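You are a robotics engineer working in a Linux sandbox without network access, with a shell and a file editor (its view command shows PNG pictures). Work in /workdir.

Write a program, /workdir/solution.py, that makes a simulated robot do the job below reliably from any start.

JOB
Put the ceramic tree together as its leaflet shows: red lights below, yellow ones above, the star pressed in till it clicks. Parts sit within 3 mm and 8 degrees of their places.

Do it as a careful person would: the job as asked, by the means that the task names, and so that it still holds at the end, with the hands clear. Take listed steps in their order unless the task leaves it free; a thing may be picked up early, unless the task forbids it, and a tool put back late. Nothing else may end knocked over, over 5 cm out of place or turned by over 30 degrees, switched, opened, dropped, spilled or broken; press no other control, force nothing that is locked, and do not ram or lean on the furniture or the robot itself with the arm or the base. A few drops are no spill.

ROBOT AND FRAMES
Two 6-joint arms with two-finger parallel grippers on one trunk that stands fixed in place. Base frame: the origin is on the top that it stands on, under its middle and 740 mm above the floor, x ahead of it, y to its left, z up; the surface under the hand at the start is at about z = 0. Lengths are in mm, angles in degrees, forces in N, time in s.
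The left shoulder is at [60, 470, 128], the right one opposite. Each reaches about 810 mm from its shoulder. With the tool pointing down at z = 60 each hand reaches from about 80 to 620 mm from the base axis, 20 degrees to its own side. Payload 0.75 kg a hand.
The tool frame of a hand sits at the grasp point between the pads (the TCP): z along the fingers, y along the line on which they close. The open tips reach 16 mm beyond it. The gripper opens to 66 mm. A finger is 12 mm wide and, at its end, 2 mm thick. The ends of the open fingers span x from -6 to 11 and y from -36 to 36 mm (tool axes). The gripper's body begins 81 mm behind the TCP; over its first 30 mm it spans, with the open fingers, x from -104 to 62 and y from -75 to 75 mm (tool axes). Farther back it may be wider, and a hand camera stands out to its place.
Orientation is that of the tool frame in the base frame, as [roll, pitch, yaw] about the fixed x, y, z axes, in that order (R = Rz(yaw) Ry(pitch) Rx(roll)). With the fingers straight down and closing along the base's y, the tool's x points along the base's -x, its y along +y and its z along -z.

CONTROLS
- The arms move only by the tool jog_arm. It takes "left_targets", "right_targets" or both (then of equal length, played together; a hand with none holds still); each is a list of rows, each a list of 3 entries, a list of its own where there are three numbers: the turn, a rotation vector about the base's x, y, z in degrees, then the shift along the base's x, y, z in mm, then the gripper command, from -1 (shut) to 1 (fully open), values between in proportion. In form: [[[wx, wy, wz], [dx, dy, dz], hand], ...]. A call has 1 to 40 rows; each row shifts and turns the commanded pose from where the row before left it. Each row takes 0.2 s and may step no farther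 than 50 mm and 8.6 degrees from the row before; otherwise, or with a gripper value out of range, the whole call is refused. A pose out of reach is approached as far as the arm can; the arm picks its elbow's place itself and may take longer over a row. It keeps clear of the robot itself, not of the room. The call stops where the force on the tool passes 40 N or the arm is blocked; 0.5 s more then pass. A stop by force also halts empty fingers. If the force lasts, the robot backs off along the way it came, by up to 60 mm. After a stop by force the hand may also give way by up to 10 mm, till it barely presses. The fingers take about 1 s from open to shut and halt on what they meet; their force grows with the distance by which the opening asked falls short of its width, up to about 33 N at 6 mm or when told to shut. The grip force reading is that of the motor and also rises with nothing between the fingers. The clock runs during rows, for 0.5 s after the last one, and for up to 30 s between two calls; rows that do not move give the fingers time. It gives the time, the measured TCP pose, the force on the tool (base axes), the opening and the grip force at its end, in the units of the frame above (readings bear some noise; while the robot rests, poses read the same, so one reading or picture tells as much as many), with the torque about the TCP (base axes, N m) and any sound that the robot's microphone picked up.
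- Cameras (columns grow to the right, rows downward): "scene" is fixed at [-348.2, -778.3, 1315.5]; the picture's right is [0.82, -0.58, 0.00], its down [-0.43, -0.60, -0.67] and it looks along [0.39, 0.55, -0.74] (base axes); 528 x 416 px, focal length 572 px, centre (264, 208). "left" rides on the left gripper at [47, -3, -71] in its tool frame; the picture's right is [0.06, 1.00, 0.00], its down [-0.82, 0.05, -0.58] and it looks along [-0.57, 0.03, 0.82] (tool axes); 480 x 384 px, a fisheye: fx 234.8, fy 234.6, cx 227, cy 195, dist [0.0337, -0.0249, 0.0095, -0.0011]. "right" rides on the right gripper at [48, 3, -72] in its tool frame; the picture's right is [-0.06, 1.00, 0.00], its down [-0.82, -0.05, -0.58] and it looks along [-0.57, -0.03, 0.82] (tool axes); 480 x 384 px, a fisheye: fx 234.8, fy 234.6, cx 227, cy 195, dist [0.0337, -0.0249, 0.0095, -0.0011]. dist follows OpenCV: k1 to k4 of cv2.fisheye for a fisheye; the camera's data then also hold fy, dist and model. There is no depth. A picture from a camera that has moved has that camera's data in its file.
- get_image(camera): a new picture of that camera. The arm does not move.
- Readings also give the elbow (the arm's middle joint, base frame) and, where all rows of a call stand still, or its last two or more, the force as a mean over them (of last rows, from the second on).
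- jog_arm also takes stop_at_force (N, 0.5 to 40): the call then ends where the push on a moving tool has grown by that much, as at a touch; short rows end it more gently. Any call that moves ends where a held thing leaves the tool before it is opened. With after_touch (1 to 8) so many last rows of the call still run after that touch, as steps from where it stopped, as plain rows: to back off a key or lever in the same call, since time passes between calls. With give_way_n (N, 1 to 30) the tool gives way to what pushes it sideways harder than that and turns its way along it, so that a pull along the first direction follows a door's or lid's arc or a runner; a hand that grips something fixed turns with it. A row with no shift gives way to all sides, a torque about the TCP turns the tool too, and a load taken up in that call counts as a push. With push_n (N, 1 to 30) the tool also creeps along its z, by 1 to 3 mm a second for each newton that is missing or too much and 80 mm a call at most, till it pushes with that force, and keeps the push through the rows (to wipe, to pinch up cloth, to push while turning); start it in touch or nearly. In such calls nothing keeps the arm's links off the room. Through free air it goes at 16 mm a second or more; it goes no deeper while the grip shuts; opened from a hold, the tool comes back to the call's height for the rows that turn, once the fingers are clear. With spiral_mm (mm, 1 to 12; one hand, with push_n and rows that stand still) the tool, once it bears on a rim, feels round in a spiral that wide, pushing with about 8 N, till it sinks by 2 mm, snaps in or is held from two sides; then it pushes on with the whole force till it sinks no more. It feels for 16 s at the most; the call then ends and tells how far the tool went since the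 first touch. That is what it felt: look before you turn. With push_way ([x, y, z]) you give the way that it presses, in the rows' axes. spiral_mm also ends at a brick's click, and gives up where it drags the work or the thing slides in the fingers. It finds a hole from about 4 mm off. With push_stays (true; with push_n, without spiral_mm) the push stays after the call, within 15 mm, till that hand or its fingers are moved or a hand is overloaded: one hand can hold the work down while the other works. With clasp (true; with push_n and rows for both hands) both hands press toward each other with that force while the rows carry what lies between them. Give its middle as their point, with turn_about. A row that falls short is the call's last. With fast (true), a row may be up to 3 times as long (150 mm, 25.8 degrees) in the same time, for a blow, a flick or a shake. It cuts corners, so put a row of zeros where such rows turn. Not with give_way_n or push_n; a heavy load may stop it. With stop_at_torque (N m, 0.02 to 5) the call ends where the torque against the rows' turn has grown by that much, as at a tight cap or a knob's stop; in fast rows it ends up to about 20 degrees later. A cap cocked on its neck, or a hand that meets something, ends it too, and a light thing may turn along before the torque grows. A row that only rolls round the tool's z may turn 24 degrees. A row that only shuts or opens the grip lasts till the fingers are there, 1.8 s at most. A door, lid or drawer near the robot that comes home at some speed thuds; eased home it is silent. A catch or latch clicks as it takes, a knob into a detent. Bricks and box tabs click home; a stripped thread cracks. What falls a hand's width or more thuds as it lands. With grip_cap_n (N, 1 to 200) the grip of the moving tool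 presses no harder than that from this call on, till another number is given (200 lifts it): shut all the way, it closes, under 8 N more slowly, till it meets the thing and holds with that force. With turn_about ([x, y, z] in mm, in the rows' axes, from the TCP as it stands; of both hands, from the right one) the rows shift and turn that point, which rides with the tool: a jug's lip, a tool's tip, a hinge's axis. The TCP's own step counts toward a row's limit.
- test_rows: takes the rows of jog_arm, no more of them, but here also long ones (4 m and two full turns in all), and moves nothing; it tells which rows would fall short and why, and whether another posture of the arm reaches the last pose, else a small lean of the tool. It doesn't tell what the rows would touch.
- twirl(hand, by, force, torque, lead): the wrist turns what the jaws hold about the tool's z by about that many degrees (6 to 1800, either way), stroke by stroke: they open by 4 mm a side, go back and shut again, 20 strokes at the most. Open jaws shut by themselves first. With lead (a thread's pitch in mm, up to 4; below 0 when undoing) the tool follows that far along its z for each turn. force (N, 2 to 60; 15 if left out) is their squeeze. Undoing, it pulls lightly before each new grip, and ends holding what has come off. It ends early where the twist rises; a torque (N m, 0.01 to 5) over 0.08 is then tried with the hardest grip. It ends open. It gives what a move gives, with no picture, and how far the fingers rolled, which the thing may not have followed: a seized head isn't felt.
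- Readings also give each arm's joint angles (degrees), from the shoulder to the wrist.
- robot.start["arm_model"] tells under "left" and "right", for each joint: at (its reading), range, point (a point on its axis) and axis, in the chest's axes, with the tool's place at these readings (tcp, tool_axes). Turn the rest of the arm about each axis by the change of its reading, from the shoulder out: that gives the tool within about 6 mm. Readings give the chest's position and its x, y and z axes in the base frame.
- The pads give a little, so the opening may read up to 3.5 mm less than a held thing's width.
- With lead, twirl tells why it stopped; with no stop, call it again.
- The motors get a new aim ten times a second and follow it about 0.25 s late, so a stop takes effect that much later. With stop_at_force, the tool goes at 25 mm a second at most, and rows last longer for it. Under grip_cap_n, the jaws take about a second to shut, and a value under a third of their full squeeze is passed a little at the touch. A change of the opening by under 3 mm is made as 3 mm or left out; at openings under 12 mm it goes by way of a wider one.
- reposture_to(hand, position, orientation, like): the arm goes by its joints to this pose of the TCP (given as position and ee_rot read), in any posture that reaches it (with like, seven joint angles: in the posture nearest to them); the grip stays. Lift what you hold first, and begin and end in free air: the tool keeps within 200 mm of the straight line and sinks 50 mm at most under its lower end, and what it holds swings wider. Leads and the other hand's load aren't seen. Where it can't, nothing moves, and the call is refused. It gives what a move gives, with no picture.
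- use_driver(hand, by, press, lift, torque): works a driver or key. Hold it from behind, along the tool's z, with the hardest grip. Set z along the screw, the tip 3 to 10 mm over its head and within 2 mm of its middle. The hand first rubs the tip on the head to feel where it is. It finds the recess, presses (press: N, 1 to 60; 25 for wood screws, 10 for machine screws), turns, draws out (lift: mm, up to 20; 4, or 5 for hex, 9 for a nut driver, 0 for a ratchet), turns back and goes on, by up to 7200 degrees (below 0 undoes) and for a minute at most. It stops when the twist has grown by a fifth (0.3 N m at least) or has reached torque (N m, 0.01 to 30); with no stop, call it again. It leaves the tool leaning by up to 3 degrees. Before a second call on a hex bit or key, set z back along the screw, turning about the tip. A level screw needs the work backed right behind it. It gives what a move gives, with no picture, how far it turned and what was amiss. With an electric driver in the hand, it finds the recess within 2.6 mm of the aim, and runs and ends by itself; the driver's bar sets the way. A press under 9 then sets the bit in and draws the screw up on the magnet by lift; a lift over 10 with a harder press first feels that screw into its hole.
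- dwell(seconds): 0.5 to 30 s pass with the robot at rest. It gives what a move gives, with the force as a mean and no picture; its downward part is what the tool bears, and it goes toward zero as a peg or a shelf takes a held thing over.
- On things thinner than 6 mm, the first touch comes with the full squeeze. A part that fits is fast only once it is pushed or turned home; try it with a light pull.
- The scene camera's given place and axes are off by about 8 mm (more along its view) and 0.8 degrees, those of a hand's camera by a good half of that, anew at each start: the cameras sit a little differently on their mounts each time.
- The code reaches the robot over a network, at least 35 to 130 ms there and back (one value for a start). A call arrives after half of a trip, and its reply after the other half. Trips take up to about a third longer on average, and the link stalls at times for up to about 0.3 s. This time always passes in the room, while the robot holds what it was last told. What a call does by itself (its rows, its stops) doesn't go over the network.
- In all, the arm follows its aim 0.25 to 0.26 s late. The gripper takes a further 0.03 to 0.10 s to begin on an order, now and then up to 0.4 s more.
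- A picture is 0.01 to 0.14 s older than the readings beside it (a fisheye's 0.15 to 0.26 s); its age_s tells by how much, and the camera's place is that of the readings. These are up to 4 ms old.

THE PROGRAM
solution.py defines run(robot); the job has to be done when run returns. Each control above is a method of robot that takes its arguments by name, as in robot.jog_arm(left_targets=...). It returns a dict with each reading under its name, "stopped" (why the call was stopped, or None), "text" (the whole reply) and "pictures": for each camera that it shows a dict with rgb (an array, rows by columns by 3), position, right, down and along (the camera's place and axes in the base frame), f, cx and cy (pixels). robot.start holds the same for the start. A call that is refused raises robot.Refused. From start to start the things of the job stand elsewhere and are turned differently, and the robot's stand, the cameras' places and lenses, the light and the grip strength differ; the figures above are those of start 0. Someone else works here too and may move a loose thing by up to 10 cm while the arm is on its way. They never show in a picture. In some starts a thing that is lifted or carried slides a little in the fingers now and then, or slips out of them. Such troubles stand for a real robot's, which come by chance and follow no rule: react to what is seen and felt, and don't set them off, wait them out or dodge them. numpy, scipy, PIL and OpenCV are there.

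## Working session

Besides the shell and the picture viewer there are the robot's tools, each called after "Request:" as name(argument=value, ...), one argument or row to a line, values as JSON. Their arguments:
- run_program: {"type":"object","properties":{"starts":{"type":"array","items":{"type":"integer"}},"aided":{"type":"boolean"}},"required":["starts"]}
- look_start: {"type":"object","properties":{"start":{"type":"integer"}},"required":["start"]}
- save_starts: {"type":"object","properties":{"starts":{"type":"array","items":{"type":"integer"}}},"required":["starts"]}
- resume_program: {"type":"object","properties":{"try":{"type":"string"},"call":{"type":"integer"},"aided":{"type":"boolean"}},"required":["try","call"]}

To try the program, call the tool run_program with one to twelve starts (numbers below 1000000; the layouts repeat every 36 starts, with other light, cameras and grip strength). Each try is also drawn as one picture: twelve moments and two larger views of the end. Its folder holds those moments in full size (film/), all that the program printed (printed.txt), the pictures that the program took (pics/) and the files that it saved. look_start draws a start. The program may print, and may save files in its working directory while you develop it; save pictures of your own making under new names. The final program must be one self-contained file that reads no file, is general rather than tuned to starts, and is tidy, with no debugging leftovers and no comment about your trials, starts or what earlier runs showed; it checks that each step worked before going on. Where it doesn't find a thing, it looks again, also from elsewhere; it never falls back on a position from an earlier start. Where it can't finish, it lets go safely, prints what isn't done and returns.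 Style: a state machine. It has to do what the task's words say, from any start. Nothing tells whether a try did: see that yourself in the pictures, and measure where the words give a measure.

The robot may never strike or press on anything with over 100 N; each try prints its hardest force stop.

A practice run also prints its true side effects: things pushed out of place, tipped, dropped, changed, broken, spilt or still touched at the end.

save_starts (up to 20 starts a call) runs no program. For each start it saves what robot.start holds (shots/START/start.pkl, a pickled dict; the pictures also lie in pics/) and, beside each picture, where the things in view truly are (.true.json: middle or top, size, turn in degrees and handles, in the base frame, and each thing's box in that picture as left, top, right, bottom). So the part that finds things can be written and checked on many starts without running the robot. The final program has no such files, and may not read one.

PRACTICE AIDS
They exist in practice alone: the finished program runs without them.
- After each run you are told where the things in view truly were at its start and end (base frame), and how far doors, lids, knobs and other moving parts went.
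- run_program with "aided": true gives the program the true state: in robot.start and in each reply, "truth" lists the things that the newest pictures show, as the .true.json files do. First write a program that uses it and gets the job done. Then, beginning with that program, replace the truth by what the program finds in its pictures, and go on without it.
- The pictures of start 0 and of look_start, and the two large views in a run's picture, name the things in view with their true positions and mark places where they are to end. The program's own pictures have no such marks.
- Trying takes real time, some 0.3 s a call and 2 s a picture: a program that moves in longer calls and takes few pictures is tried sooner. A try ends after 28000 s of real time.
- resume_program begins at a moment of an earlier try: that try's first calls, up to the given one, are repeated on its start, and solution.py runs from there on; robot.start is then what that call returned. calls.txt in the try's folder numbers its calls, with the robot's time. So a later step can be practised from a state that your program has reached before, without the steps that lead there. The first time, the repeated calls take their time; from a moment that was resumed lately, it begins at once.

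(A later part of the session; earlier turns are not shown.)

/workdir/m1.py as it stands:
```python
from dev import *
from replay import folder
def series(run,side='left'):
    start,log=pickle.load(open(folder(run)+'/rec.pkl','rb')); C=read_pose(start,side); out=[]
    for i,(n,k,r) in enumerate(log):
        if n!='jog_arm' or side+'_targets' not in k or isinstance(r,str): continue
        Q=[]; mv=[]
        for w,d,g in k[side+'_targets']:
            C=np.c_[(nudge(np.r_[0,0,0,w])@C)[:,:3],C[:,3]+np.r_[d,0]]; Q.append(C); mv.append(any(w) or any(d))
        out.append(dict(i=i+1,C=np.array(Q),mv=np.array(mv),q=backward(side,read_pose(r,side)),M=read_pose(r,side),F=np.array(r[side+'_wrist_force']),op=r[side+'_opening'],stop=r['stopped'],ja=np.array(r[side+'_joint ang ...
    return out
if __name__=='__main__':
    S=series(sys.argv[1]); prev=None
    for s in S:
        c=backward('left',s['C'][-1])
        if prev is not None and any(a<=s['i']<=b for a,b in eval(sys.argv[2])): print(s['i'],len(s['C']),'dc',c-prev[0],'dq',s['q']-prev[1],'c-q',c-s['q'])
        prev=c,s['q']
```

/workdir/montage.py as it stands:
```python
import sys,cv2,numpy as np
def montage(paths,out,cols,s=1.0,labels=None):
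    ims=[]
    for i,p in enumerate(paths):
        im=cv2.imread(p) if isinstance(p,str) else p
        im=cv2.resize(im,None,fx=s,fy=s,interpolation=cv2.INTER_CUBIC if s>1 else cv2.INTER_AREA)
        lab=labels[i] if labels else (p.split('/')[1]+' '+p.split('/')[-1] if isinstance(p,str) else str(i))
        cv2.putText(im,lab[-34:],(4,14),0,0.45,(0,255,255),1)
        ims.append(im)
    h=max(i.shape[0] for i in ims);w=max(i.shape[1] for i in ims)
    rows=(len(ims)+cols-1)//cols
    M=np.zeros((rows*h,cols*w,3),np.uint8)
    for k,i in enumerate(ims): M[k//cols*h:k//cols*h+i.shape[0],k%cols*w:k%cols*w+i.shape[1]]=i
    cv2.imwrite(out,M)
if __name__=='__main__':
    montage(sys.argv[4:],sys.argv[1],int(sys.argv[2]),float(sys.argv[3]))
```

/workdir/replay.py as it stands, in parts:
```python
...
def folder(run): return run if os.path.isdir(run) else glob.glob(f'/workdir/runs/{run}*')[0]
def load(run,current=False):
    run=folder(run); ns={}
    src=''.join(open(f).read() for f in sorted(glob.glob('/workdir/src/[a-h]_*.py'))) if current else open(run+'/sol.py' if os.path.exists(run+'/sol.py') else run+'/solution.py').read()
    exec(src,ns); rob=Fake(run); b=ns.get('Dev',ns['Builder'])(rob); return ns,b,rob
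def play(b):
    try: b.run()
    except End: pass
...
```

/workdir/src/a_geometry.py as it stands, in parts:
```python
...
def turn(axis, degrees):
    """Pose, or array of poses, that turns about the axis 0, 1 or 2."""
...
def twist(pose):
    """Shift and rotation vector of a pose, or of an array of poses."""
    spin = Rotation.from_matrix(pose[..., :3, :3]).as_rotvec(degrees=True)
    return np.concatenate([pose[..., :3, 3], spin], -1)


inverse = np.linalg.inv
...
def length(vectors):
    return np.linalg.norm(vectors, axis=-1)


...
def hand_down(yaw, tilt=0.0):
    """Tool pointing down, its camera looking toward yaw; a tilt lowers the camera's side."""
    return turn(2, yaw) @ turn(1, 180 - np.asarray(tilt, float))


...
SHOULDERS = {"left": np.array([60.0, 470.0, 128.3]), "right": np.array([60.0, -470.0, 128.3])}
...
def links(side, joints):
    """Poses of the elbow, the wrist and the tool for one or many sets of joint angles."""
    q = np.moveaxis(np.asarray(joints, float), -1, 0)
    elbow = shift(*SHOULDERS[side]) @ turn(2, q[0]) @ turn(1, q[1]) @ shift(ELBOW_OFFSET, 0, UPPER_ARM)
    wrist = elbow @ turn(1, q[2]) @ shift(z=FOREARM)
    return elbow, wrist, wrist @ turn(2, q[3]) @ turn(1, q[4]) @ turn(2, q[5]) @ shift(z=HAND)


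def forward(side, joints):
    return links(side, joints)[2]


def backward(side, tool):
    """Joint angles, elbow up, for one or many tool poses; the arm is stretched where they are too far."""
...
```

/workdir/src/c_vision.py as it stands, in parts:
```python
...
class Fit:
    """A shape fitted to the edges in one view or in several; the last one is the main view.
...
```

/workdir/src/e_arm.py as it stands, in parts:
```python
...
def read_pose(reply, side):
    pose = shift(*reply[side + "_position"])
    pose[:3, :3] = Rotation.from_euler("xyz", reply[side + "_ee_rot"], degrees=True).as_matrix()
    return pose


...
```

```bash
cd /workdir; python3 - <<'EOF'
from dev import *
import itertools
for f in sorted(glob.glob('runs/018_*/L.pkl')):
    L=pickle.load(open(f,'rb')); print(f,L[0][3].round())
    D=[(b[0],b[3]-a[3],turn(2,-a[3][0])[:3,:3]@(forward('left',b[3])-forward('left',a[3]))[:3,3],turn(2,-a[3][0])[:3,:3]@twist(forward('left',b[3])@inverse(forward('left',a[3])))[3:]) for a,b in zip(L,L[1:])]
    for tag,g in itertools.groupby(D,key=lambda l:l[0]):
        g=list(g); dq,dp,dr=(np.array([x[k] for x in g]) for k in(1,2,3))
        if tag=='pre': continue
        main={'yaw':dr[:,2],'tan':dp[:,1],'rad':dp[:,0]}.get(tag[:3],dp[:,2])
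        print(f'{tag:5s}',' '.join(f'{v:.1f}' for v in main),'| sd p',dp[-7:].std(0),'r',dr[-7:].std(0))
EOF
```

```text
runs/018_start25/L.pkl [10. 25. 86.  0. 69. 32.]
yaw+  -0.0 0.3 0.4 0.2 0.6 0.3 0.4 0.0 0.3 | sd p [0.07 0.05 0.06] r [0.03 0.04 0.17]
yaw-  -0.0 -0.0 -0.3 -0.2 -0.2 -0.3 -0.4 -0.4 -0.4 -0.4 | sd p [0.07 0.04 0.09] r [0.02 0.04 0.09]
tan+  0.0 0.0 0.5 0.1 0.3 0.8 0.5 0.5 0.0 0.8 0.6 0.0 | sd p [0.09 0.32 0.09] r [0.01 0.05 0.  ]
tan-  0.1 0.0 0.0 0.1 0.0 -0.1 -0.6 -0.6 0.0 -0.7 -0.3 -0.9 | sd p [0.03 0.31 0.12] r [0.   0.   0.03]
rad+  0.0 0.0 -0.1 0.8 0.5 1.6 0.2 1.0 1.4 0.2 0.2 0.6 | sd p [0.56 0.24 0.52] r [0. 0. 0.]
rad-  0.2 0.0 0.1 -0.1 -0.8 -0.1 -1.0 -0.1 -1.7 -0.5 -0.8 -1.4 | sd p [0.56 0.19 0.57] r [0.04 0.12 0.  ]
z     -0.2 -0.1 -0.2 -1.6 -0.2 -0.2 -0.8 -1.1 -0.8 -1.4 | sd p [0.45 0.09 0.5 ] r [0.05 0.09 0.  ]
zrot  -0.2 -0.4 -1.8 -1.7 -1.0 -0.5 -1.0 -0.8 -0.6 -1.6 | sd p [0.3  0.09 0.43] r [0.05 0.08 0.  ]
zsof  -0.3 -0.7 -2.4 -0.2 -0.4 -1.7 -0.9 -1.1 -1.0 -1.5 | sd p [0.33 0.12 0.5 ] r [0.04 0.11 0.  ]
runs/018_start7/L.pkl [ -5.  14. 104.  -3.  63.  15.]
yaw+  0.5 -0.0 0.5 0.0 0.5 0.5 0.0 0.1 0.4 | sd p [0.2  0.4  0.09] r [0.12 0.08 0.22]
yaw-  0.0 -0.2 -0.0 -0.1 -0.7 -0.0 -0.5 -0.3 -0.1 -0.0 | sd p [0.46 0.35 0.2 ] r [0.09 0.15 0.25]
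tan+  0.2 0.0 0.0 0.1 0.0 0.5 0.6 0.1 0.8 -0.0 1.0 0.7 | sd p [0.14 0.35 0.12] r [0. 0. 0.]
tan-  0.1 0.0 -0.0 0.0 0.0 -0.2 -0.0 -1.3 0.0 -0.3 -0.3 -1.4 | sd p [0.14 0.55 0.05] r [0.03 0.01 0.05]
rad+  0.1 0.1 0.3 0.9 0.7 0.7 0.5 0.3 1.8 0.8 0.2 0.7 | sd p [0.49 0.17 0.42] r [0.01 0.03 0.  ]
rad-  0.2 0.0 0.0 -0.6 -0.0 -0.9 -1.1 -0.2 -2.1 -1.0 -0.1 -0.1 | sd p [0.66 0.18 0.64] r [0.03 0.09 0.03]
z     -0.4 -0.3 -0.3 -1.2 -0.8 -1.4 -1.3 -0.9 -0.3 -1.2 | sd p [0.45 0.11 0.35] r [0.02 0.08 0.  ]
zrot  -1.2 -1.4 -0.5 -1.3 -0.6 -1.5 -0.4 -1.0 -0.9 -1.2 | sd p [0.37 0.12 0.36] r [0.02 0.06 0.08]
zsof  -1.2 -1.2 -1.1 -0.9 -0.5 -1.4 -1.3 -0.5 -1.0 -1.2 | sd p [0.37 0.11 0.34] r [0.02 0.08 0.  ]
```

```bash
cd /workdir; cat > m6.py <<'EOF'
from m1 import *
import json
print(np.array([[*pickle.load(open(f'shots/{s}/start.pkl','rb'))[h+'_ee_rot']] for s in range(36) for h in('left','right')]).__abs__().__mod__(180).__add__(90).__mod__(180).__sub__(90).__abs__().max(0))
for run in ('017_start25','018_start7'):
    S=[s for s in series(run) if s['i']<306]; start,_=pickle.load(open(folder(run)+'/rec.pkl','rb')); C00=read_pose(start,'left'); E=C00[:3,:3].T@hand_down(0)[:3,:3]
    rows=[]; qp=backward('left',C00)
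    for s in S:
        C=s['C'].copy(); C[:,:3,:3]=C[:,:3,:3]@E; c=backward('left',C); d=c[-1]-c[max(-len(c),-5)]
        el,wr,tl=links('left',s['q']); sh=SHOULDERS['left']
        rows.append(np.r_[c[-1]-s['q'],np.where((np.abs(s['q']-qp)>.25)&(d*(s['q']-qp)>=0),np.sign(s['q']-qp),0),length((wr[:3,3]-sh)[:2]),length((tl[:3,3]-el[:3,3])[:2]),abs(s['F'][2])>5.5 or 15<s['op']<36 and s['op']!=22]); qp=s['q']
    R=np.array(rows); R=R[R[:,14]==0]
    for j in range(6):
        t=[]
        for sg in(1,-1):
            m=R[:,6+j]==sg; x=(R[m,12]-400)/200; A=np.c_[np.ones(m.sum()),x]; f=least_squares(lambda p:A@p-R[m,j],[0,0],loss='soft_l1',f_scale=.1); t.append(f'{sg:+d} n{m.sum()} {f.x} mad {np.median(abs(f.fun)):.2f}')
        print(run,j+1,' | '.join(t))
EOF
python3 m6.py; cat > r4.py <<'EOF'
from replay import *
ns,b,rob=load(sys.argv[1]); old=ns['refit']; Fit=ns['Fit']
def refit(views,shape,pose):
    if len(views)>1 and not hasattr(shape,'rims'):
        f=Fit(views,shape,pose,(3,3,5,.5,.5,6),(9,6,4,2)); g=old(views,shape,pose); print(rob.i,shape.name,'dz',(f.pose-pose)[:3,3].round(1),round(f.quality,2),'final',g and ((g.pose-pose)[:3,3].round(1),round(g.quality,2)),'q',views[-1].joints[1:3].round())
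    return old(views,shape,pose)
ns['refit']=refit; play(b)
EOF
python3 r4.py 017_start25 | grep dz
```

```text
[0.9 1.1 0.4]
017_start25 1 +1 n29 [ 0.12 -0.08] mad 0.12 | -1 n17 [-0.11  0.05] mad 0.05
017_start25 2 +1 n49 [ 0.12 -0.52] mad 0.12 | -1 n25 [-1.25 -0.99] mad 0.21
017_start25 3 +1 n53 [ 0.81 -0.14] mad 0.10 | -1 n23 [0.04 0.15] mad 0.23
017_start25 4 +1 n29 [ 0.04 -0.07] mad 0.13 | -1 n27 [-0.12 -0.07] mad 0.09
017_start25 5 +1 n34 [-1.12 -0.02] mad 0.11 | -1 n58 [-1.29  0.26] mad 0.19
017_start25 6 +1 n37 [-0.03  0.05] mad 0.21 | -1 n30 [-0.37 -0.06] mad 0.13
018_start7 1 +1 n9 [0.09 0.12] mad 0.14 | -1 n3 [-0.09  0.41] mad 0.04
018_start7 2 +1 n19 [ 0.31 -0.65] mad 0.15 | -1 n7 [-0.97 -0.05] mad 0.08
018_start7 3 +1 n19 [ 0.14 -0.97] mad 0.15 | -1 n10 [-0.39 -0.81] mad 0.16
018_start7 4 +1 n8 [0.24 0.68] mad 0.20 | -1 n14 [-0.15  1.6 ] mad 0.24
018_start7 5 +1 n8 [-0.75 -0.02] mad 0.13 | -1 n36 [-0.93  0.3 ] mad 0.09
018_start7 6 +1 n18 [ 0.26 -1.15] mad 0.24 | -1 n12 [-0.26  0.23] mad 0.14
64 red light dz [ 0.3 -1.1 -1.4] 0.87 final (array([ 0.3, -0.9, -0. ]), np.float64(0.93)) q [46. 50.]
93 red light dz [-0.   0.1 -0.4] 1.0 final (array([-0.3,  0.4, -0. ]), np.float64(1.0)) q [-31. 150.]
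116 red light dz [ 0.4 -0.5 -0.5] 1.0 final (array([ 0.6, -0.6,  0.1]), np.float64(1.0)) q [  8. 110.]
172 red light dz [-0.7 -0.5 -1.1] 1.0 final (array([-1.7, -0.5,  0. ]), np.float64(1.0)) q [55. 34.]
203 red light dz [ 1.   0.  -1.2] 0.97 final (array([0.9, 1.1, 0.1]), np.float64(1.0)) q [49. 42.]
229 red light dz [ 0.4 -0.6 -1. ] 1.0 final (array([0.8, 0.2, 0.2]), np.float64(1.0)) q [  4. 116.]
254 red light dz [0.5 0.1 0.2] 1.0 final (array([ 0.9, -0.2,  0.1]), np.float64(1.0)) q [ 12. 105.]
310 yellow light dz [ 0.3 -0.6  0.8] 1.0 final (array([ 0.4, -0.6, -0. ]), np.float64(1.0)) q [49. 40.]
348 yellow light dz [ 1.2  0.4 -1.2] 1.0 final (array([ 1.6,  0.4, -0.1]), np.float64(1.0)) q [32. 74.]
384 yellow light dz [-0.3 -0.9 -1.4] 1.0 final (array([-0.5, -0.1, -0. ]), np.float64(1.0)) q [50. 41.]
425 yellow light dz [ 0.1 -1.3 -1.4] 1.0 final (array([ 1.1, -0.6, -0.1]), np.float64(1.0)) q [28. 90.]
490 star dz [-0.   0.  -0.1] 0.94 final (array([-0. ,  0.2, -0. ]), np.float64(0.94)) q [41. 63.]
```

```bash
cd /workdir && ls && wc -l src/*.py && cat mk.sh && cat src/a_geometry.py src/b_shapes.py
```

```text
__pycache__
ba1.py
ba2.py
cal1.py
cal2.py
cal3.py
chain.py
data.py
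dev.py
e1.py
e2.py
e3.py
e4.py
e5.py
e6.py
e7.py
e8.py
e9.py
fing1.py
geo1.py
geo2.py
geo3.py
kin.py
lib0.py
lib1.py
m1.py
m2.py
m3.py
m4.py
m5.py
m6.py
mk.sh
montage.py
off.py
pics
plan36.py
plot.py
r1.py
r2.py
r3.py
r4.py
rec.py
replay.py
runs
shots
solution.py
src
start0
summ.py
t1.py
t2.py
t3.py
t4.py
tmp
tools_view.py
vis0.py
x1.py
  200 src/a_geometry.py
  147 src/b_shapes.py
  200 src/c_vision.py
  203 src/d_finding.py
  146 src/e_arm.py
  115 src/f_room.py
  155 src/g_planner.py
  356 src/h_job.py
 1522 total
#!/bin/bash
# mk.sh [extra.py]: development build
cd /workdir; cat src/[a-h]_*.py rec.py $1 > solution.py; python3 -m py_compile solution.py
"""Put the ceramic tree together: large tier, red lights, medium tier, yellow lights, small tier, star.

Lengths are in mm and angles in degrees. A pose is a 4 x 4 matrix in the base frame unless its
name says otherwise. A part's own frame has its origin under its middle and z along its axis.
"""
from typing import NamedTuple

import cv2
import numpy as np
from scipy.ndimage import gaussian_filter1d, median_filter
from scipy.spatial.transform import Rotation


# ---------------------------------------------------------------------------------- geometry

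def turn(axis, degrees):
    """Pose, or array of poses, that turns about the axis 0, 1 or 2."""
    angle = np.radians(np.asarray(degrees, float))
    i, j = (axis + 1) % 3, (axis + 2) % 3
    result = np.zeros(angle.shape + (4, 4))
    result[..., axis, axis] = result[..., 3, 3] = 1
    result[..., i, i] = result[..., j, j] = np.cos(angle)
    result[..., j, i] = np.sin(angle)
    result[..., i, j] = -np.sin(angle)
    return result


def shift(x=0.0, y=0.0, z=0.0):
    result = np.eye(4)
    result[:3, 3] = x, y, z
    return result


def nudge(step):
    """Pose, or array of poses, from a shift and a rotation vector."""
    step = np.asarray(step, float)
    result = np.zeros(step.shape[:-1] + (4, 4))
    result[..., :3, :3] = Rotation.from_rotvec(step[..., 3:], degrees=True).as_matrix()
    result[..., :3, 3], result[..., 3, 3] = step[..., :3], 1
    return result


def twist(pose):
    """Shift and rotation vector of a pose, or of an array of poses."""
    spin = Rotation.from_matrix(pose[..., :3, :3]).as_rotvec(degrees=True)
    return np.concatenate([pose[..., :3, 3], spin], -1)


inverse = np.linalg.inv


def carry(pose, points):
    """The points, given in the pose's frame, in the outer frame."""
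    return np.asarray(points, float) @ np.swapaxes(pose[..., :3, :3], -1, -2) + (
        pose[:3, 3] if pose.ndim == 2 else pose[..., None, :3, 3])


def length(vectors):
    return np.linalg.norm(vectors, axis=-1)


def unit(vectors):
    return vectors / (length(vectors)[..., None] + 1e-12)


def heading(vector):
    return np.degrees(np.arctan2(vector[1], vector[0]))


def lean(pose):
    """Angle between the pose's z and the vertical."""
    return np.degrees(np.arccos(np.clip(pose[2, 2], -1, 1)))


def wrap(angle, period=360.0):
    return (angle + period / 2) % period - period / 2


def ring(radius, z, count, first=0.0):
    angle = np.radians(first + np.arange(count) * 360 / count)
    return np.c_[radius * np.cos(angle), radius * np.sin(angle), np.full(count, float(z))]


def between(start, end, count):
    return np.linspace(np.asarray(start, float), np.asarray(end, float), count)


def upright(pose, z=None):
    """The pose stood plumb, with its heading kept."""
    x, y, height = pose[:3, 3]
    return shift(x, y, height if z is None else z) @ turn(2, heading(pose[:, 0]))


def hand_down(yaw, tilt=0.0):
    """Tool pointing down, its camera looking toward yaw; a tilt lowers the camera's side."""
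    return turn(2, yaw) @ turn(1, 180 - np.asarray(tilt, float))


# -------------------------------------------------------------------------------- kinematics

SHOULDERS = {"left": np.array([60.0, 470.0, 128.3]), "right": np.array([60.0, -470.0, 128.3])}
ELBOW_OFFSET, UPPER_ARM, FOREARM, HAND = 60.0, 300.0, 300.0, 200.0
JOINT_MIN = np.array([-150, -60, 24, -125, 14, -168])
JOINT_MAX = np.array([150, 67, 168, 125, 120, 168])


def links(side, joints):
    """Poses of the elbow, the wrist and the tool for one or many sets of joint angles."""
    q = np.moveaxis(np.asarray(joints, float), -1, 0)
    elbow = shift(*SHOULDERS[side]) @ turn(2, q[0]) @ turn(1, q[1]) @ shift(ELBOW_OFFSET, 0, UPPER_ARM)
    wrist = elbow @ turn(1, q[2]) @ shift(z=FOREARM)
    return elbow, wrist, wrist @ turn(2, q[3]) @ turn(1, q[4]) @ turn(2, q[5]) @ shift(z=HAND)


def forward(side, joints):
    return links(side, joints)[2]


def backward(side, tool):
    """Joint angles, elbow up, for one or many tool poses; the arm is stretched where they are too far."""
    x, y, z = np.moveaxis(tool[..., :3, 3] - HAND * tool[..., :3, 2] - SHOULDERS[side], -1, 0)
    upper, bend = np.hypot(ELBOW_OFFSET, UPPER_ARM), np.arctan2(ELBOW_OFFSET, UPPER_ARM)
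    cosine = (x * x + y * y + z * z - upper ** 2 - FOREARM ** 2) / (2 * upper * FOREARM)
    fold = np.arccos(np.clip(cosine, -1, 1))
    rise = np.arctan2(np.hypot(x, y), z) - np.arctan2(FOREARM * np.sin(fold), upper + FOREARM * np.cos(fold))
    q1, q2, q3 = np.degrees([np.arctan2(y, x), rise - bend, fold + bend])
    rest = turn(1, -q2 - q3) @ turn(2, -q1) @ tool
    wrist = np.degrees([np.arctan2(rest[..., 1, 2], rest[..., 0, 2]),
                        np.arccos(np.clip(rest[..., 2, 2], -1, 1)),
                        np.arctan2(rest[..., 2, 1], -rest[..., 2, 0])])
    return np.stack([q1, q2, q3, *wrist], -1)


def strain(joints):
    """A cost for coming near the joints' limits; it is infinite beyond them."""
    margin = np.minimum(joints - JOINT_MIN, JOINT_MAX - joints)
    return np.where(margin.min(-1) < 0, np.inf, np.square(np.maximum(1 - margin / 15, 0)).sum(-1))


class Calibration:
    """How far each arm's shoulder (five values), joints (six) and fingers (five) lie from their readings.

    It is learnt from sightings of landmarks: parts that stand plumb at a known height.
    """

    SPREAD = np.array([5, 2, 1, 0.2, 0.4, 0.7, 0.5, 0.5, 2.2, 2.0, 2.5, 0.35, 0.25, 0.4, 0.07, 0.07])
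    SIGHTING_FLOOR = np.diag(np.square([0.15, 0.15, 0.25, 0.1, 0.1, 0.1]))

    def __init__(self):
        self.errors = {side: np.zeros(len(self.SPREAD)) for side in SHOULDERS}
        self.sightings = {side: [] for side in SHOULDERS}
        self.landmarks = []

    @staticmethod
    def end_errors(side, errors):
        shoulder = shift(*SHOULDERS[side]) @ nudge(np.r_[errors[:5], 0]) @ shift(*-SHOULDERS[side])
        return shoulder, nudge(np.r_[errors[11:], 0])

    def tool_at(self, side, joints, errors=None):
        errors = self.errors[side] if errors is None else errors
        shoulder, fingers = self.end_errors(side, errors)
        return shoulder @ forward(side, joints + errors[5:11]) @ fingers

    def joints_for(self, side, tool):
        shoulder, fingers = self.end_errors(side, self.errors[side])
        return backward(side, inverse(shoulder) @ tool @ inverse(fingers)) - self.errors[side][5:11]

    def add_landmark(self, pose):
        self.landmarks.append(pose)
        return len(self.landmarks) - 1

    def add_sighting(self, side, joints, landmark, in_tool, information):
        weight = np.linalg.cholesky(inverse(inverse(information + 1e-4 * np.eye(6)) + self.SIGHTING_FLOOR)).T
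        self.sightings[side].append((joints, landmark, inverse(in_tool), weight))

    def solve(self):
        count = len(self.SPREAD)
        seen = {side: [np.array(column) for column in zip(*rows)] for side, rows in self.sightings.items() if rows}

        def unpack(x):
            moves = np.zeros((len(self.landmarks), 6))
            moves[:, [0, 1, 5]] = x[2 * count:].reshape(-1, 3)
            return dict(zip(SHOULDERS, x[:2 * count].reshape(2, -1))), np.array(self.landmarks) @ nudge(moves)

        def misfit(x):
            errors, landmarks = unpack(x)
            terms = [error / self.SPREAD for error in errors.values()] + [x[2 * count:] / 100]
            for side, (joints, index, tool_seen, weight) in seen.items():
                gap = twist(tool_seen @ inverse(self.tool_at(side, joints, errors[side])) @ landmarks[index])
                terms.append(weight @ gap[..., None])
            return np.concatenate([term.ravel() for term in terms])

        x = np.concatenate([*self.errors.values(), np.zeros(3 * len(self.landmarks))])
        for tolerance in (40, 8, 3):
            error = misfit(x)
            slopes = np.stack([misfit(x + 1e-3 * axis) - error for axis in np.eye(len(x))], 1) / 1e-3
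            trust = np.r_[np.ones(len(x)), 1 / (1 + (error[len(x):] / tolerance) ** 2)]
            x = x - np.linalg.solve(slopes.T * trust @ slopes, slopes.T * trust @ error)
        self.errors, landmarks = unpack(x)
        self.landmarks = list(landmarks)


# ------------------------------------------------------------------------------------ shapes
# Every shape tells which of its edges a camera at `eye` (in the shape's frame) can see, as
# points with tangents, and how such an edge looks in a picture.

TENON_WIDTH, TENON_HEIGHT, STEM_LENGTH = 34.0, 15.0, 10.0
PADS = np.array([4.5, 0.0, 12.5])  # the middle between the pads, in the tool's frame


class Grip(NamedTuple):
    """How a part is held."""

    width: float
    spare: float  # how much wider the fingers open for it
    standing: float  # height of the fingertips when it stands
    step: float  # the turns about its axis that give the same hold
    lying: float = 0.0  # place of the pads along its axis when it lies


def lathe(*profile):
    return np.concatenate([ring(radius, z, 32) for radius, z in profile])


class Scalloped:
    """A round ceramic part with scalloped rims, a top to hold it by and maybe four sockets.

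    A rim is given by its phase in scallops, its radii near a tip and in a valley, and its height.
    The top is given by its radius and by the heights at which it begins and ends.
    """

    PLACES = np.array([0.09, 0.21, 0.35, 0.5, 0.65, 0.79, 0.91])

    def __init__(self, name, count, rims, top, sockets=np.zeros((0, 3)), white=False):
        self.name, self.count, self.rims, self.sockets = name, count, rims, sockets
        self.channel, self.look = ("white", "outward") if white else ("blue", "ridge")
        self.radius, self.platform, self.height = rims[0][1] + 3, top[1], top[2]
        self.square = top[0] > TENON_WIDTH / 2
        self.grip = Grip(TENON_WIDTH if self.square else 2 * top[0], 20, self.platform + 2.5, 90 if self.square else 15)
        self.middle = np.array([0, 0, 0.4 * self.height])
        self.core = np.array([(valley, z) for _, _, valley, z in rims] + [(top[0], top[1]), (top[0], top[2])])
        outline = np.r_[[(self.radius - 2, 0), (self.radius, rims[0][3])], self.core[1:] + [3, 0]]
        outline = np.concatenate([between(lower, upper, 3) for lower, upper in zip(outline, outline[1:])])
        self.pieces = [lathe(lower, upper) for lower, upper in zip(outline, outline[1:])]
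        self.profile = np.array([1, 0.71, 0.24, 0] if white else [1, 0.61, 0.18, 0])
        loops = [self.rim_points(*rim) for rim in rims]
        self.points = np.concatenate(loops)
        self.tangents = np.concatenate([-unit(np.gradient(loop.reshape(count, -1, 3), axis=1)).reshape(-1, 3)
                                        for loop in loops])

    def rim_points(self, phase, tip, valley, z):
        radius = np.tile(valley + (tip - valley) * np.r_[self.profile, self.profile[2::-1]], self.count)
        angle = 2 * np.pi * (np.arange(self.count)[:, None] + self.PLACES + phase).ravel() / self.count
        return np.c_[radius * np.cos(angle), radius * np.sin(angle), np.full(len(angle), float(z))]

    def edges(self, eye):
        sight = self.points[:, None] + unit(eye - self.points)[:, None] * np.arange(5, 80, 2.0)[:, None]
        solid = np.interp(sight[..., 2], self.core[:, 1], self.core[:, 0], left=0, right=0)
        hidden = length(sight[..., :2]) < solid + 2 * (sight[..., 2] > self.points[:, None, 2] + 10)
        for socket in self.sockets:
            hidden |= (length(sight[..., :2] - socket[:2]) < 8.5) & (sight[..., 2] < socket[2] + 1)
        seen = ~hidden.any(1) | hidden.any(1).all()
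        return self.points[seen], self.tangents[seen]


class Peg:
    """A small part on a stem, made of convex pieces and known by its silhouette."""

    channel = "warm"

    def __init__(self, name, colour, area, pieces, look, middle, lying, spacing, grip):
        self.name, self.colour, self.area, self.grip = name, colour, area, grip
        self.pieces, self.look, self.spacing = pieces, look, spacing
        self.middle = np.array([0.0, 0.0, middle])
        self.lying = lying
        self.height = max(piece[:, 2].max() for piece in pieces)
        self.radius = max(piece[:, 0].max() for piece in pieces)

    def edges(self, eye):
        ahead = unit(self.middle - eye)
        right = unit(np.cross(ahead, np.eye(3)[np.abs(ahead).argmin()]))
        axes = np.c_[right, np.cross(ahead, right)] * length(self.middle - eye)

        def flat(points):
            return ((points - eye) @ axes / ((points - eye) @ ahead)[:, None]).astype(np.float32)

        hulls = [piece[cv2.convexHull(flat(piece), returnPoints=False).ravel()] for piece in self.pieces]
        points, tangents = [], []
        for hull in hulls:
            loop = np.r_[hull, hull[:1]]
            run = np.r_[0, np.cumsum(length(np.diff(flat(loop), axis=0)))]
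            at = np.arange(0, run[-1], self.spacing)
            behind, here, beyond = (np.stack([np.interp((at + step) % run[-1], run, c) for c in loop.T], -1)
                                    for step in (-0.8, 0, 0.8))
            keep = length(flat(beyond) - flat(behind)) > 1.45
            for other in hulls:
                if other is not hull:
                    corners = flat(other)
                    keep &= np.array([cv2.pointPolygonTest(corners, p, True) < -0.8 for p in flat(here).tolist()])
            points.append(here[keep])
            tangents.append(unit(beyond - behind)[keep])
        return np.concatenate(points), np.concatenate(tangents)


class Fingers:
    """The dark fingers as their own hand's camera sees them, in the tool's frame."""

    channel, look, middle = "red", "outward", np.zeros(3)
    LINES = np.array([[(-23.9, 6.29, -48.3), (-0.8, -0.05, 17.0)], [(0.8, 0.08, 15.9), (8.9, 0.25, 16.3)],
                      [(8.4, 2.04, 16.6), (18.4, 23.1, -32.7)], [(9.9, 6.86, -43.3), (6.9, 5.73, -28.6)],
                      [(20.1, 7.93, -54.0), (12.7, 6.97, -46.0)], [(8.8, 7.85, -55.9), (20.4, 7.79, -56.0)]])
    COUNTS = (14, 4, 12, 4, 5, 6)

    def __init__(self, opening):
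        self.lines = self.LINES + [0, opening / 2, 0]

    def edges(self, eye):
        points = np.concatenate([between(*line, n) for line, n in zip(self.lines, self.COUNTS)])
        tangents = np.repeat(unit(self.lines[:, 1] - self.lines[:, 0]), self.COUNTS, 0)
        return np.r_[points, points * [1, -1, 1]], np.r_[tangents, tangents * [-1, 1, -1]]


def star_points(radius, notch, thickness, height):
    """The five points of the star, each a convex piece."""
    kite = np.array([(0, 0), (notch, -36), (radius, 0), (notch, 36)])
    pieces = []
    for angle in range(0, 360, 72):
        direction = np.radians(kite[:, 1] + angle)
        face = np.c_[kite[:, 0] * np.sin(direction), np.zeros(4), height + kite[:, 0] * np.cos(direction)]
        pieces.append(np.r_[face + [0, thickness / 2, 0], face - [0, thickness / 2, 0]])
    return pieces


STEM = lathe((1.2, 0), (2.45, 1.5), (2.45, STEM_LENGTH + 0.5))
BULB = lathe((5.45, 10), (5.6, 17), (5.85, 22), (5.25, 26), (3.4, 32), (0.6, 38.2))

BASE = Scalloped("base", 16, [(0, 66.5, 63.9, 8.6)], (21, 36, 51), white=True)
LARGE = Scalloped("large tier", 12, [(0, 90.5, 82.5, 8.85), (0.5, 70.1, 63.85, 21.4), (0, 48.5, 44.65, 38.5)],
                  (21, 50, 65), sockets=ring(79.1, 26.8, 4))
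MEDIUM = Scalloped("medium tier", 12, [(0.5, 64.7, 58.95, 7.4), (0, 44.05, 40.3, 20.7), (0.5, 35.4, 33.2, 35.65)],
                   (21, 46, 61), sockets=ring(53.3, 25.5, 4, 45))
SMALL = Scalloped("small tier", 8, [(0, 38.55, 35.5, 8.2), (0.5, 32.0, 29.35, 21.2), (0, 21.95, 20.65, 36.0)],
                  (10, 48, 60), sockets=np.array([[0, 0, 59.4]]))
RED, YELLOW = (Peg(colour + " light", colour, (55, 400), [BULB, STEM], "outward", 21, shift(z=5.6) @ turn(1, 89), 1.3,
                   Grip(11, 11, 12.5, 15, 19)) for colour in ("red", "yellow"))
STAR = Peg("star", "yellow", (400, 1200), [lathe((6.55, 10), (6.55, 18.2)), STEM] + star_points(22.5, 10.2, 6.5, 34.3),
           "either", 32, shift(z=8.4) @ turn(1, 94) @ turn(2, 90), 1.8, Grip(42.8, 12, 30, 180, 41.2))
```

```bash
cd /workdir && cat src/c_vision.py
```

```text
# ------------------------------------------------------------------------------------ vision

WOOD = np.array([1.0, 0.79, 0.58])


def sample(image, pixels):
    flat = np.asarray(pixels, np.float32).reshape(-1, np.shape(pixels)[-2], 2)
    values = cv2.remap(image, flat[..., 0], flat[..., 1], cv2.INTER_LINEAR, borderMode=cv2.BORDER_REPLICATE)
    return values.reshape(np.shape(pixels)[:-1] + image.shape[2:])


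def blur(image, sigma):
    return cv2.GaussianBlur(image.astype(np.float32), (0, 0), sigma)


def disc(radius):
    return cv2.getStructuringElement(cv2.MORPH_ELLIPSE, (2 * radius + 1,) * 2)


def grow(mask, pixels):
    return (cv2.dilate if pixels > 0 else cv2.erode)(mask.astype(np.uint8), disc(abs(pixels))) > 0


class Lens:
    """A hand camera's fisheye."""

    def __init__(self, picture):
        self.size = picture["rgb"].shape[:2]
        self.focal = np.array([picture["f"], picture["fy"]])
        self.centre = np.array([picture["cx"], picture["cy"]]) - 0.5
        self.terms = np.r_[picture["dist"][::-1], 1]
        self.pixels = np.stack(np.mgrid[:self.size[0], :self.size[1]][::-1], -1)
        self.dark_corners = length(self.pixels - self.centre) > 1.08 * picture["f"]

    def project(self, points):
        off_axis = length(points[..., :2]) + 1e-9
        angle = np.minimum(np.arctan2(off_axis, points[..., 2]), 1.5)
        scale = angle * np.polyval(self.terms, angle * angle) / off_axis
        return self.centre + self.focal * points[..., :2] * scale[..., None]

    def ray(self, pixels):
        flat = (np.asarray(pixels, float) - self.centre) / self.focal
        angle = reach = length(flat) + 1e-9
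        for _ in range(6):
            angle = reach / np.polyval(self.terms, angle * angle)
        return np.concatenate([flat * (np.sin(angle) / reach)[..., None], np.cos(angle)[..., None]], -1)

    def silhouette(self, shape, pose):
        """Mask of a shape whose pose is given in the camera's frame."""
        mask = np.zeros(self.size, np.uint8)
        for piece in shape.pieces:
            corners = np.round(self.project(carry(pose, piece)) * 8).astype(np.int32)
            cv2.fillConvexPoly(mask, cv2.convexHull(corners), 1, shift=3)
        return mask > 0

    def behind_fingers(self, mount, opening):
        """Mask of what the hand itself hides."""
        mask = self.dark_corners.astype(np.uint8)
        height, width = self.size
        mask[height - 45:] = 1
        lines = Fingers(opening).lines
        outline = np.concatenate([between(*line, 5) for line in lines[:3]])
        for mirror, border in ((1, width), (-1, 0)):
            edge = self.project(carry(inverse(mount), outline * [1, mirror, 1]))
            closing = [(border, edge[-1, 1] - 4), (border, height), (edge[0, 0], height)]
            cv2.fillPoly(mask, [np.round(np.r_[edge, closing]).astype(np.int32)], 1)
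        return grow(mask, 2)

    def shows(self, pixels, mask):
        inside = ((pixels > 4) & (pixels < np.array(self.size[::-1]) - 5)).all(-1)
        return inside & (sample(mask.astype(np.float32), pixels) < 0.1)


class View:
    """A hand camera's picture, with the arm's state at that moment."""

    def __init__(self, arm, raw):
        self.arm, self.lens, self.joints, self.opening, self.raw = arm, arm.lens, arm.joints, arm.opening, raw
        self.develop()

    def develop(self):
        """Balance the colours, and mask the hand and its load."""
        arm = self.arm
        self.rgb = (self.raw * arm.white_balance).astype(np.float32)
        red, _, blue = np.moveaxis(self.rgb, -1, 0)
        self.channels = {"red": -red, "blue": blue.copy(), "warm": red - 1.7 * blue, "white": 1.7 * blue - red}
        self.hand_mask = self.lens.behind_fingers(arm.mount, self.opening)
        self.mask = self.hand_mask | arm.behind_load()

    @property
    def camera(self):
        return self.arm.tool_at(self.joints) @ self.arm.mount

    def project(self, points):
        return self.lens.project(carry(inverse(self.camera), points))

    def on_level(self, pixels, z):
        """Where the pixels' rays meet the level z."""
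        camera = self.camera
        rays = self.lens.ray(pixels) @ camera[:3, :3].T
        return camera[:3, 3] + rays * ((z - camera[2, 3]) / np.minimum(rays[..., 2], -0.05))[..., None]

    def shows(self, pixels):
        return self.lens.shows(pixels, self.mask)

    def silhouette(self, shape, pose):
        return self.lens.silhouette(shape, inverse(self.camera) @ pose)

    def colour(self, name):
        """Mask of the pixels that have this colour."""
        red, green, blue = np.moveaxis(blur(self.rgb, 0.8) + 4, -1, 0)
        return ~self.mask & {
            "green": lambda: (green > 1.15 * red) & (green > 1.18 * blue),
            "white": lambda: (blue > 0.71 * red) & (green < 1.12 * red) & (red > 85),
            "wood": lambda: (blue < 0.71 * red) & (blue > 0.36 * red) & (green < red) & (green > 0.55 * red),
            "table": lambda: (blue < 0.68 * red) & (blue > 0.46 * red) & (green < 0.9 * red) & (green > 0.735 * red),
            "timber": lambda: (blue < 0.6 * red) & (blue > 0.3 * red) & (green < 0.735 * red),
            "red": lambda: (green < 0.52 * red) & (red > 55),
            "yellow": lambda: (blue < 0.5 * green) & (blue < 0.36 * red) & (green > 0.52 * red) & (red > 55),
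        }[name]()


def find_edges(view, shape, pixels, normals, reach):
    """How far along their normals the shape's edges lie from the pixels, and which were found."""
    steps = np.arange(-reach - 5, reach + 5.01, 0.5)
    along = normals[:, ::-1] * [1, -1]
    image = view.channels[shape.channel]
    profiles = np.mean([sample(image, (pixels + along * aside)[:, None] + normals[:, None] * steps[:, None])
                        for aside in (-0.8, 0, 0.8)], 0)
    if shape.look == "ridge":
        response = -9 * gaussian_filter1d(profiles, 3, axis=1, order=2)
    else:
        response = -2 * gaussian_filter1d(profiles, 1.6, axis=1, order=1)
        if shape.look == "either":
            response = np.abs(response)
    if shape.channel == "red":
        response = response * 75 / (25 - np.roll(profiles, 5, axis=1))
    before, here, after = response[:, :-2], response[:, 1:-1], response[:, 2:]
    steps = steps[1:-1]
    peaks = (here >= before) & (here > after) & (here > 6) & (np.abs(steps) <= reach)
    merit = np.where(peaks, here * np.exp(-(steps / reach / 1.3) ** 2), 0)
    best = np.arange(len(pixels)), merit.argmax(1)
    bend = np.minimum(before[best] - 2 * here[best] + after[best], -1e-6)
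    return steps[best[1]] + 0.25 * (before[best] - after[best]) / bend, peaks[best]


class Fit:
    """A shape fitted to the edges in one view or in several; the last one is the main view.

    `slack` says how far the guess may be off, along and about the three axes through the shape's
    middle. `quality` is the share of the edges in sight that were found where the fitted pose has
    them. A fit `in_hand` is made in the tool's frame, and looks at what the hand holds, too.
    """

    def __init__(self, views, shape, guess, slack, reaches=(6, 4, 2, 2), in_hand=False):
        views = views if isinstance(views, list) else [views]
        self.view, self.shape, self.in_hand = views[-1], shape, in_hand
        self.information = np.zeros((6, 6))
        cameras = [inverse(view.arm.mount if in_hand else view.camera) for view in views]
        start = shift(*carry(guess, shape.middle))
        back = inverse(start) @ guess
        step, weights = np.zeros(6), np.diag(1 / np.square(slack, dtype=float))
        probes = 0.01 * np.eye(7, 6, -1)

        def errors(steps):
            return np.concatenate([
                ((view.lens.project(carry(camera @ start @ nudge(steps) @ back, points)) - targets) * normals).sum(-1)
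                for view, camera, (points, normals, targets) in zip(views, cameras, found)], -1)

        for reach in reaches:
            found = [self.measure(view, camera @ start @ nudge(step) @ back, reach) for view, camera in zip(views, cameras)]
            count = len(found[-1][0])
            if count < 10:
                break
            for _ in range(3):
                error, *probed = errors(step + probes)
                slopes = (probed - error) / 0.01
                trust = 1 / (1 + (error / (0.25 * reach)) ** 2) / (0.3 ** 2 * max(1, count / 20))
                self.information = slopes * trust @ slopes.T
                step = step - np.linalg.solve(self.information + weights, slopes * trust @ error + weights @ step)
        self.quality = (np.abs(errors(step)[-count:]) < 1.0).sum() / self.in_sight if count >= 10 else 0.0
        self.pose = start @ nudge(step) @ back
        self.in_camera = cameras[-1] @ self.pose
        axes = np.kron(np.eye(2), self.pose[:3, :3])
        self.information = axes.T @ self.information @ axes

    def measure(self, view, pose, reach):
        """The shape's edge points that were found in the view, with their normals and their pixels."""
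        points, tangents = self.shape.edges(inverse(pose)[:3, 3])
        pixels = view.lens.project(carry(pose, points))
        along = unit(view.lens.project(carry(pose, points + 0.1 * tangents)) - pixels)
        normals = along[:, ::-1] * [1, -1]
        mask = view.lens.dark_corners if isinstance(self.shape, Fingers) else view.hand_mask if self.in_hand else view.mask
        shown = view.lens.shows(pixels, mask)
        offsets, found = find_edges(view, self.shape, pixels, normals, reach)
        found &= shown
        self.in_sight, self.share_seen = shown.sum(), shown.mean()
        return points[found], normals[found], (pixels + normals * offsets[:, None])[found]
```

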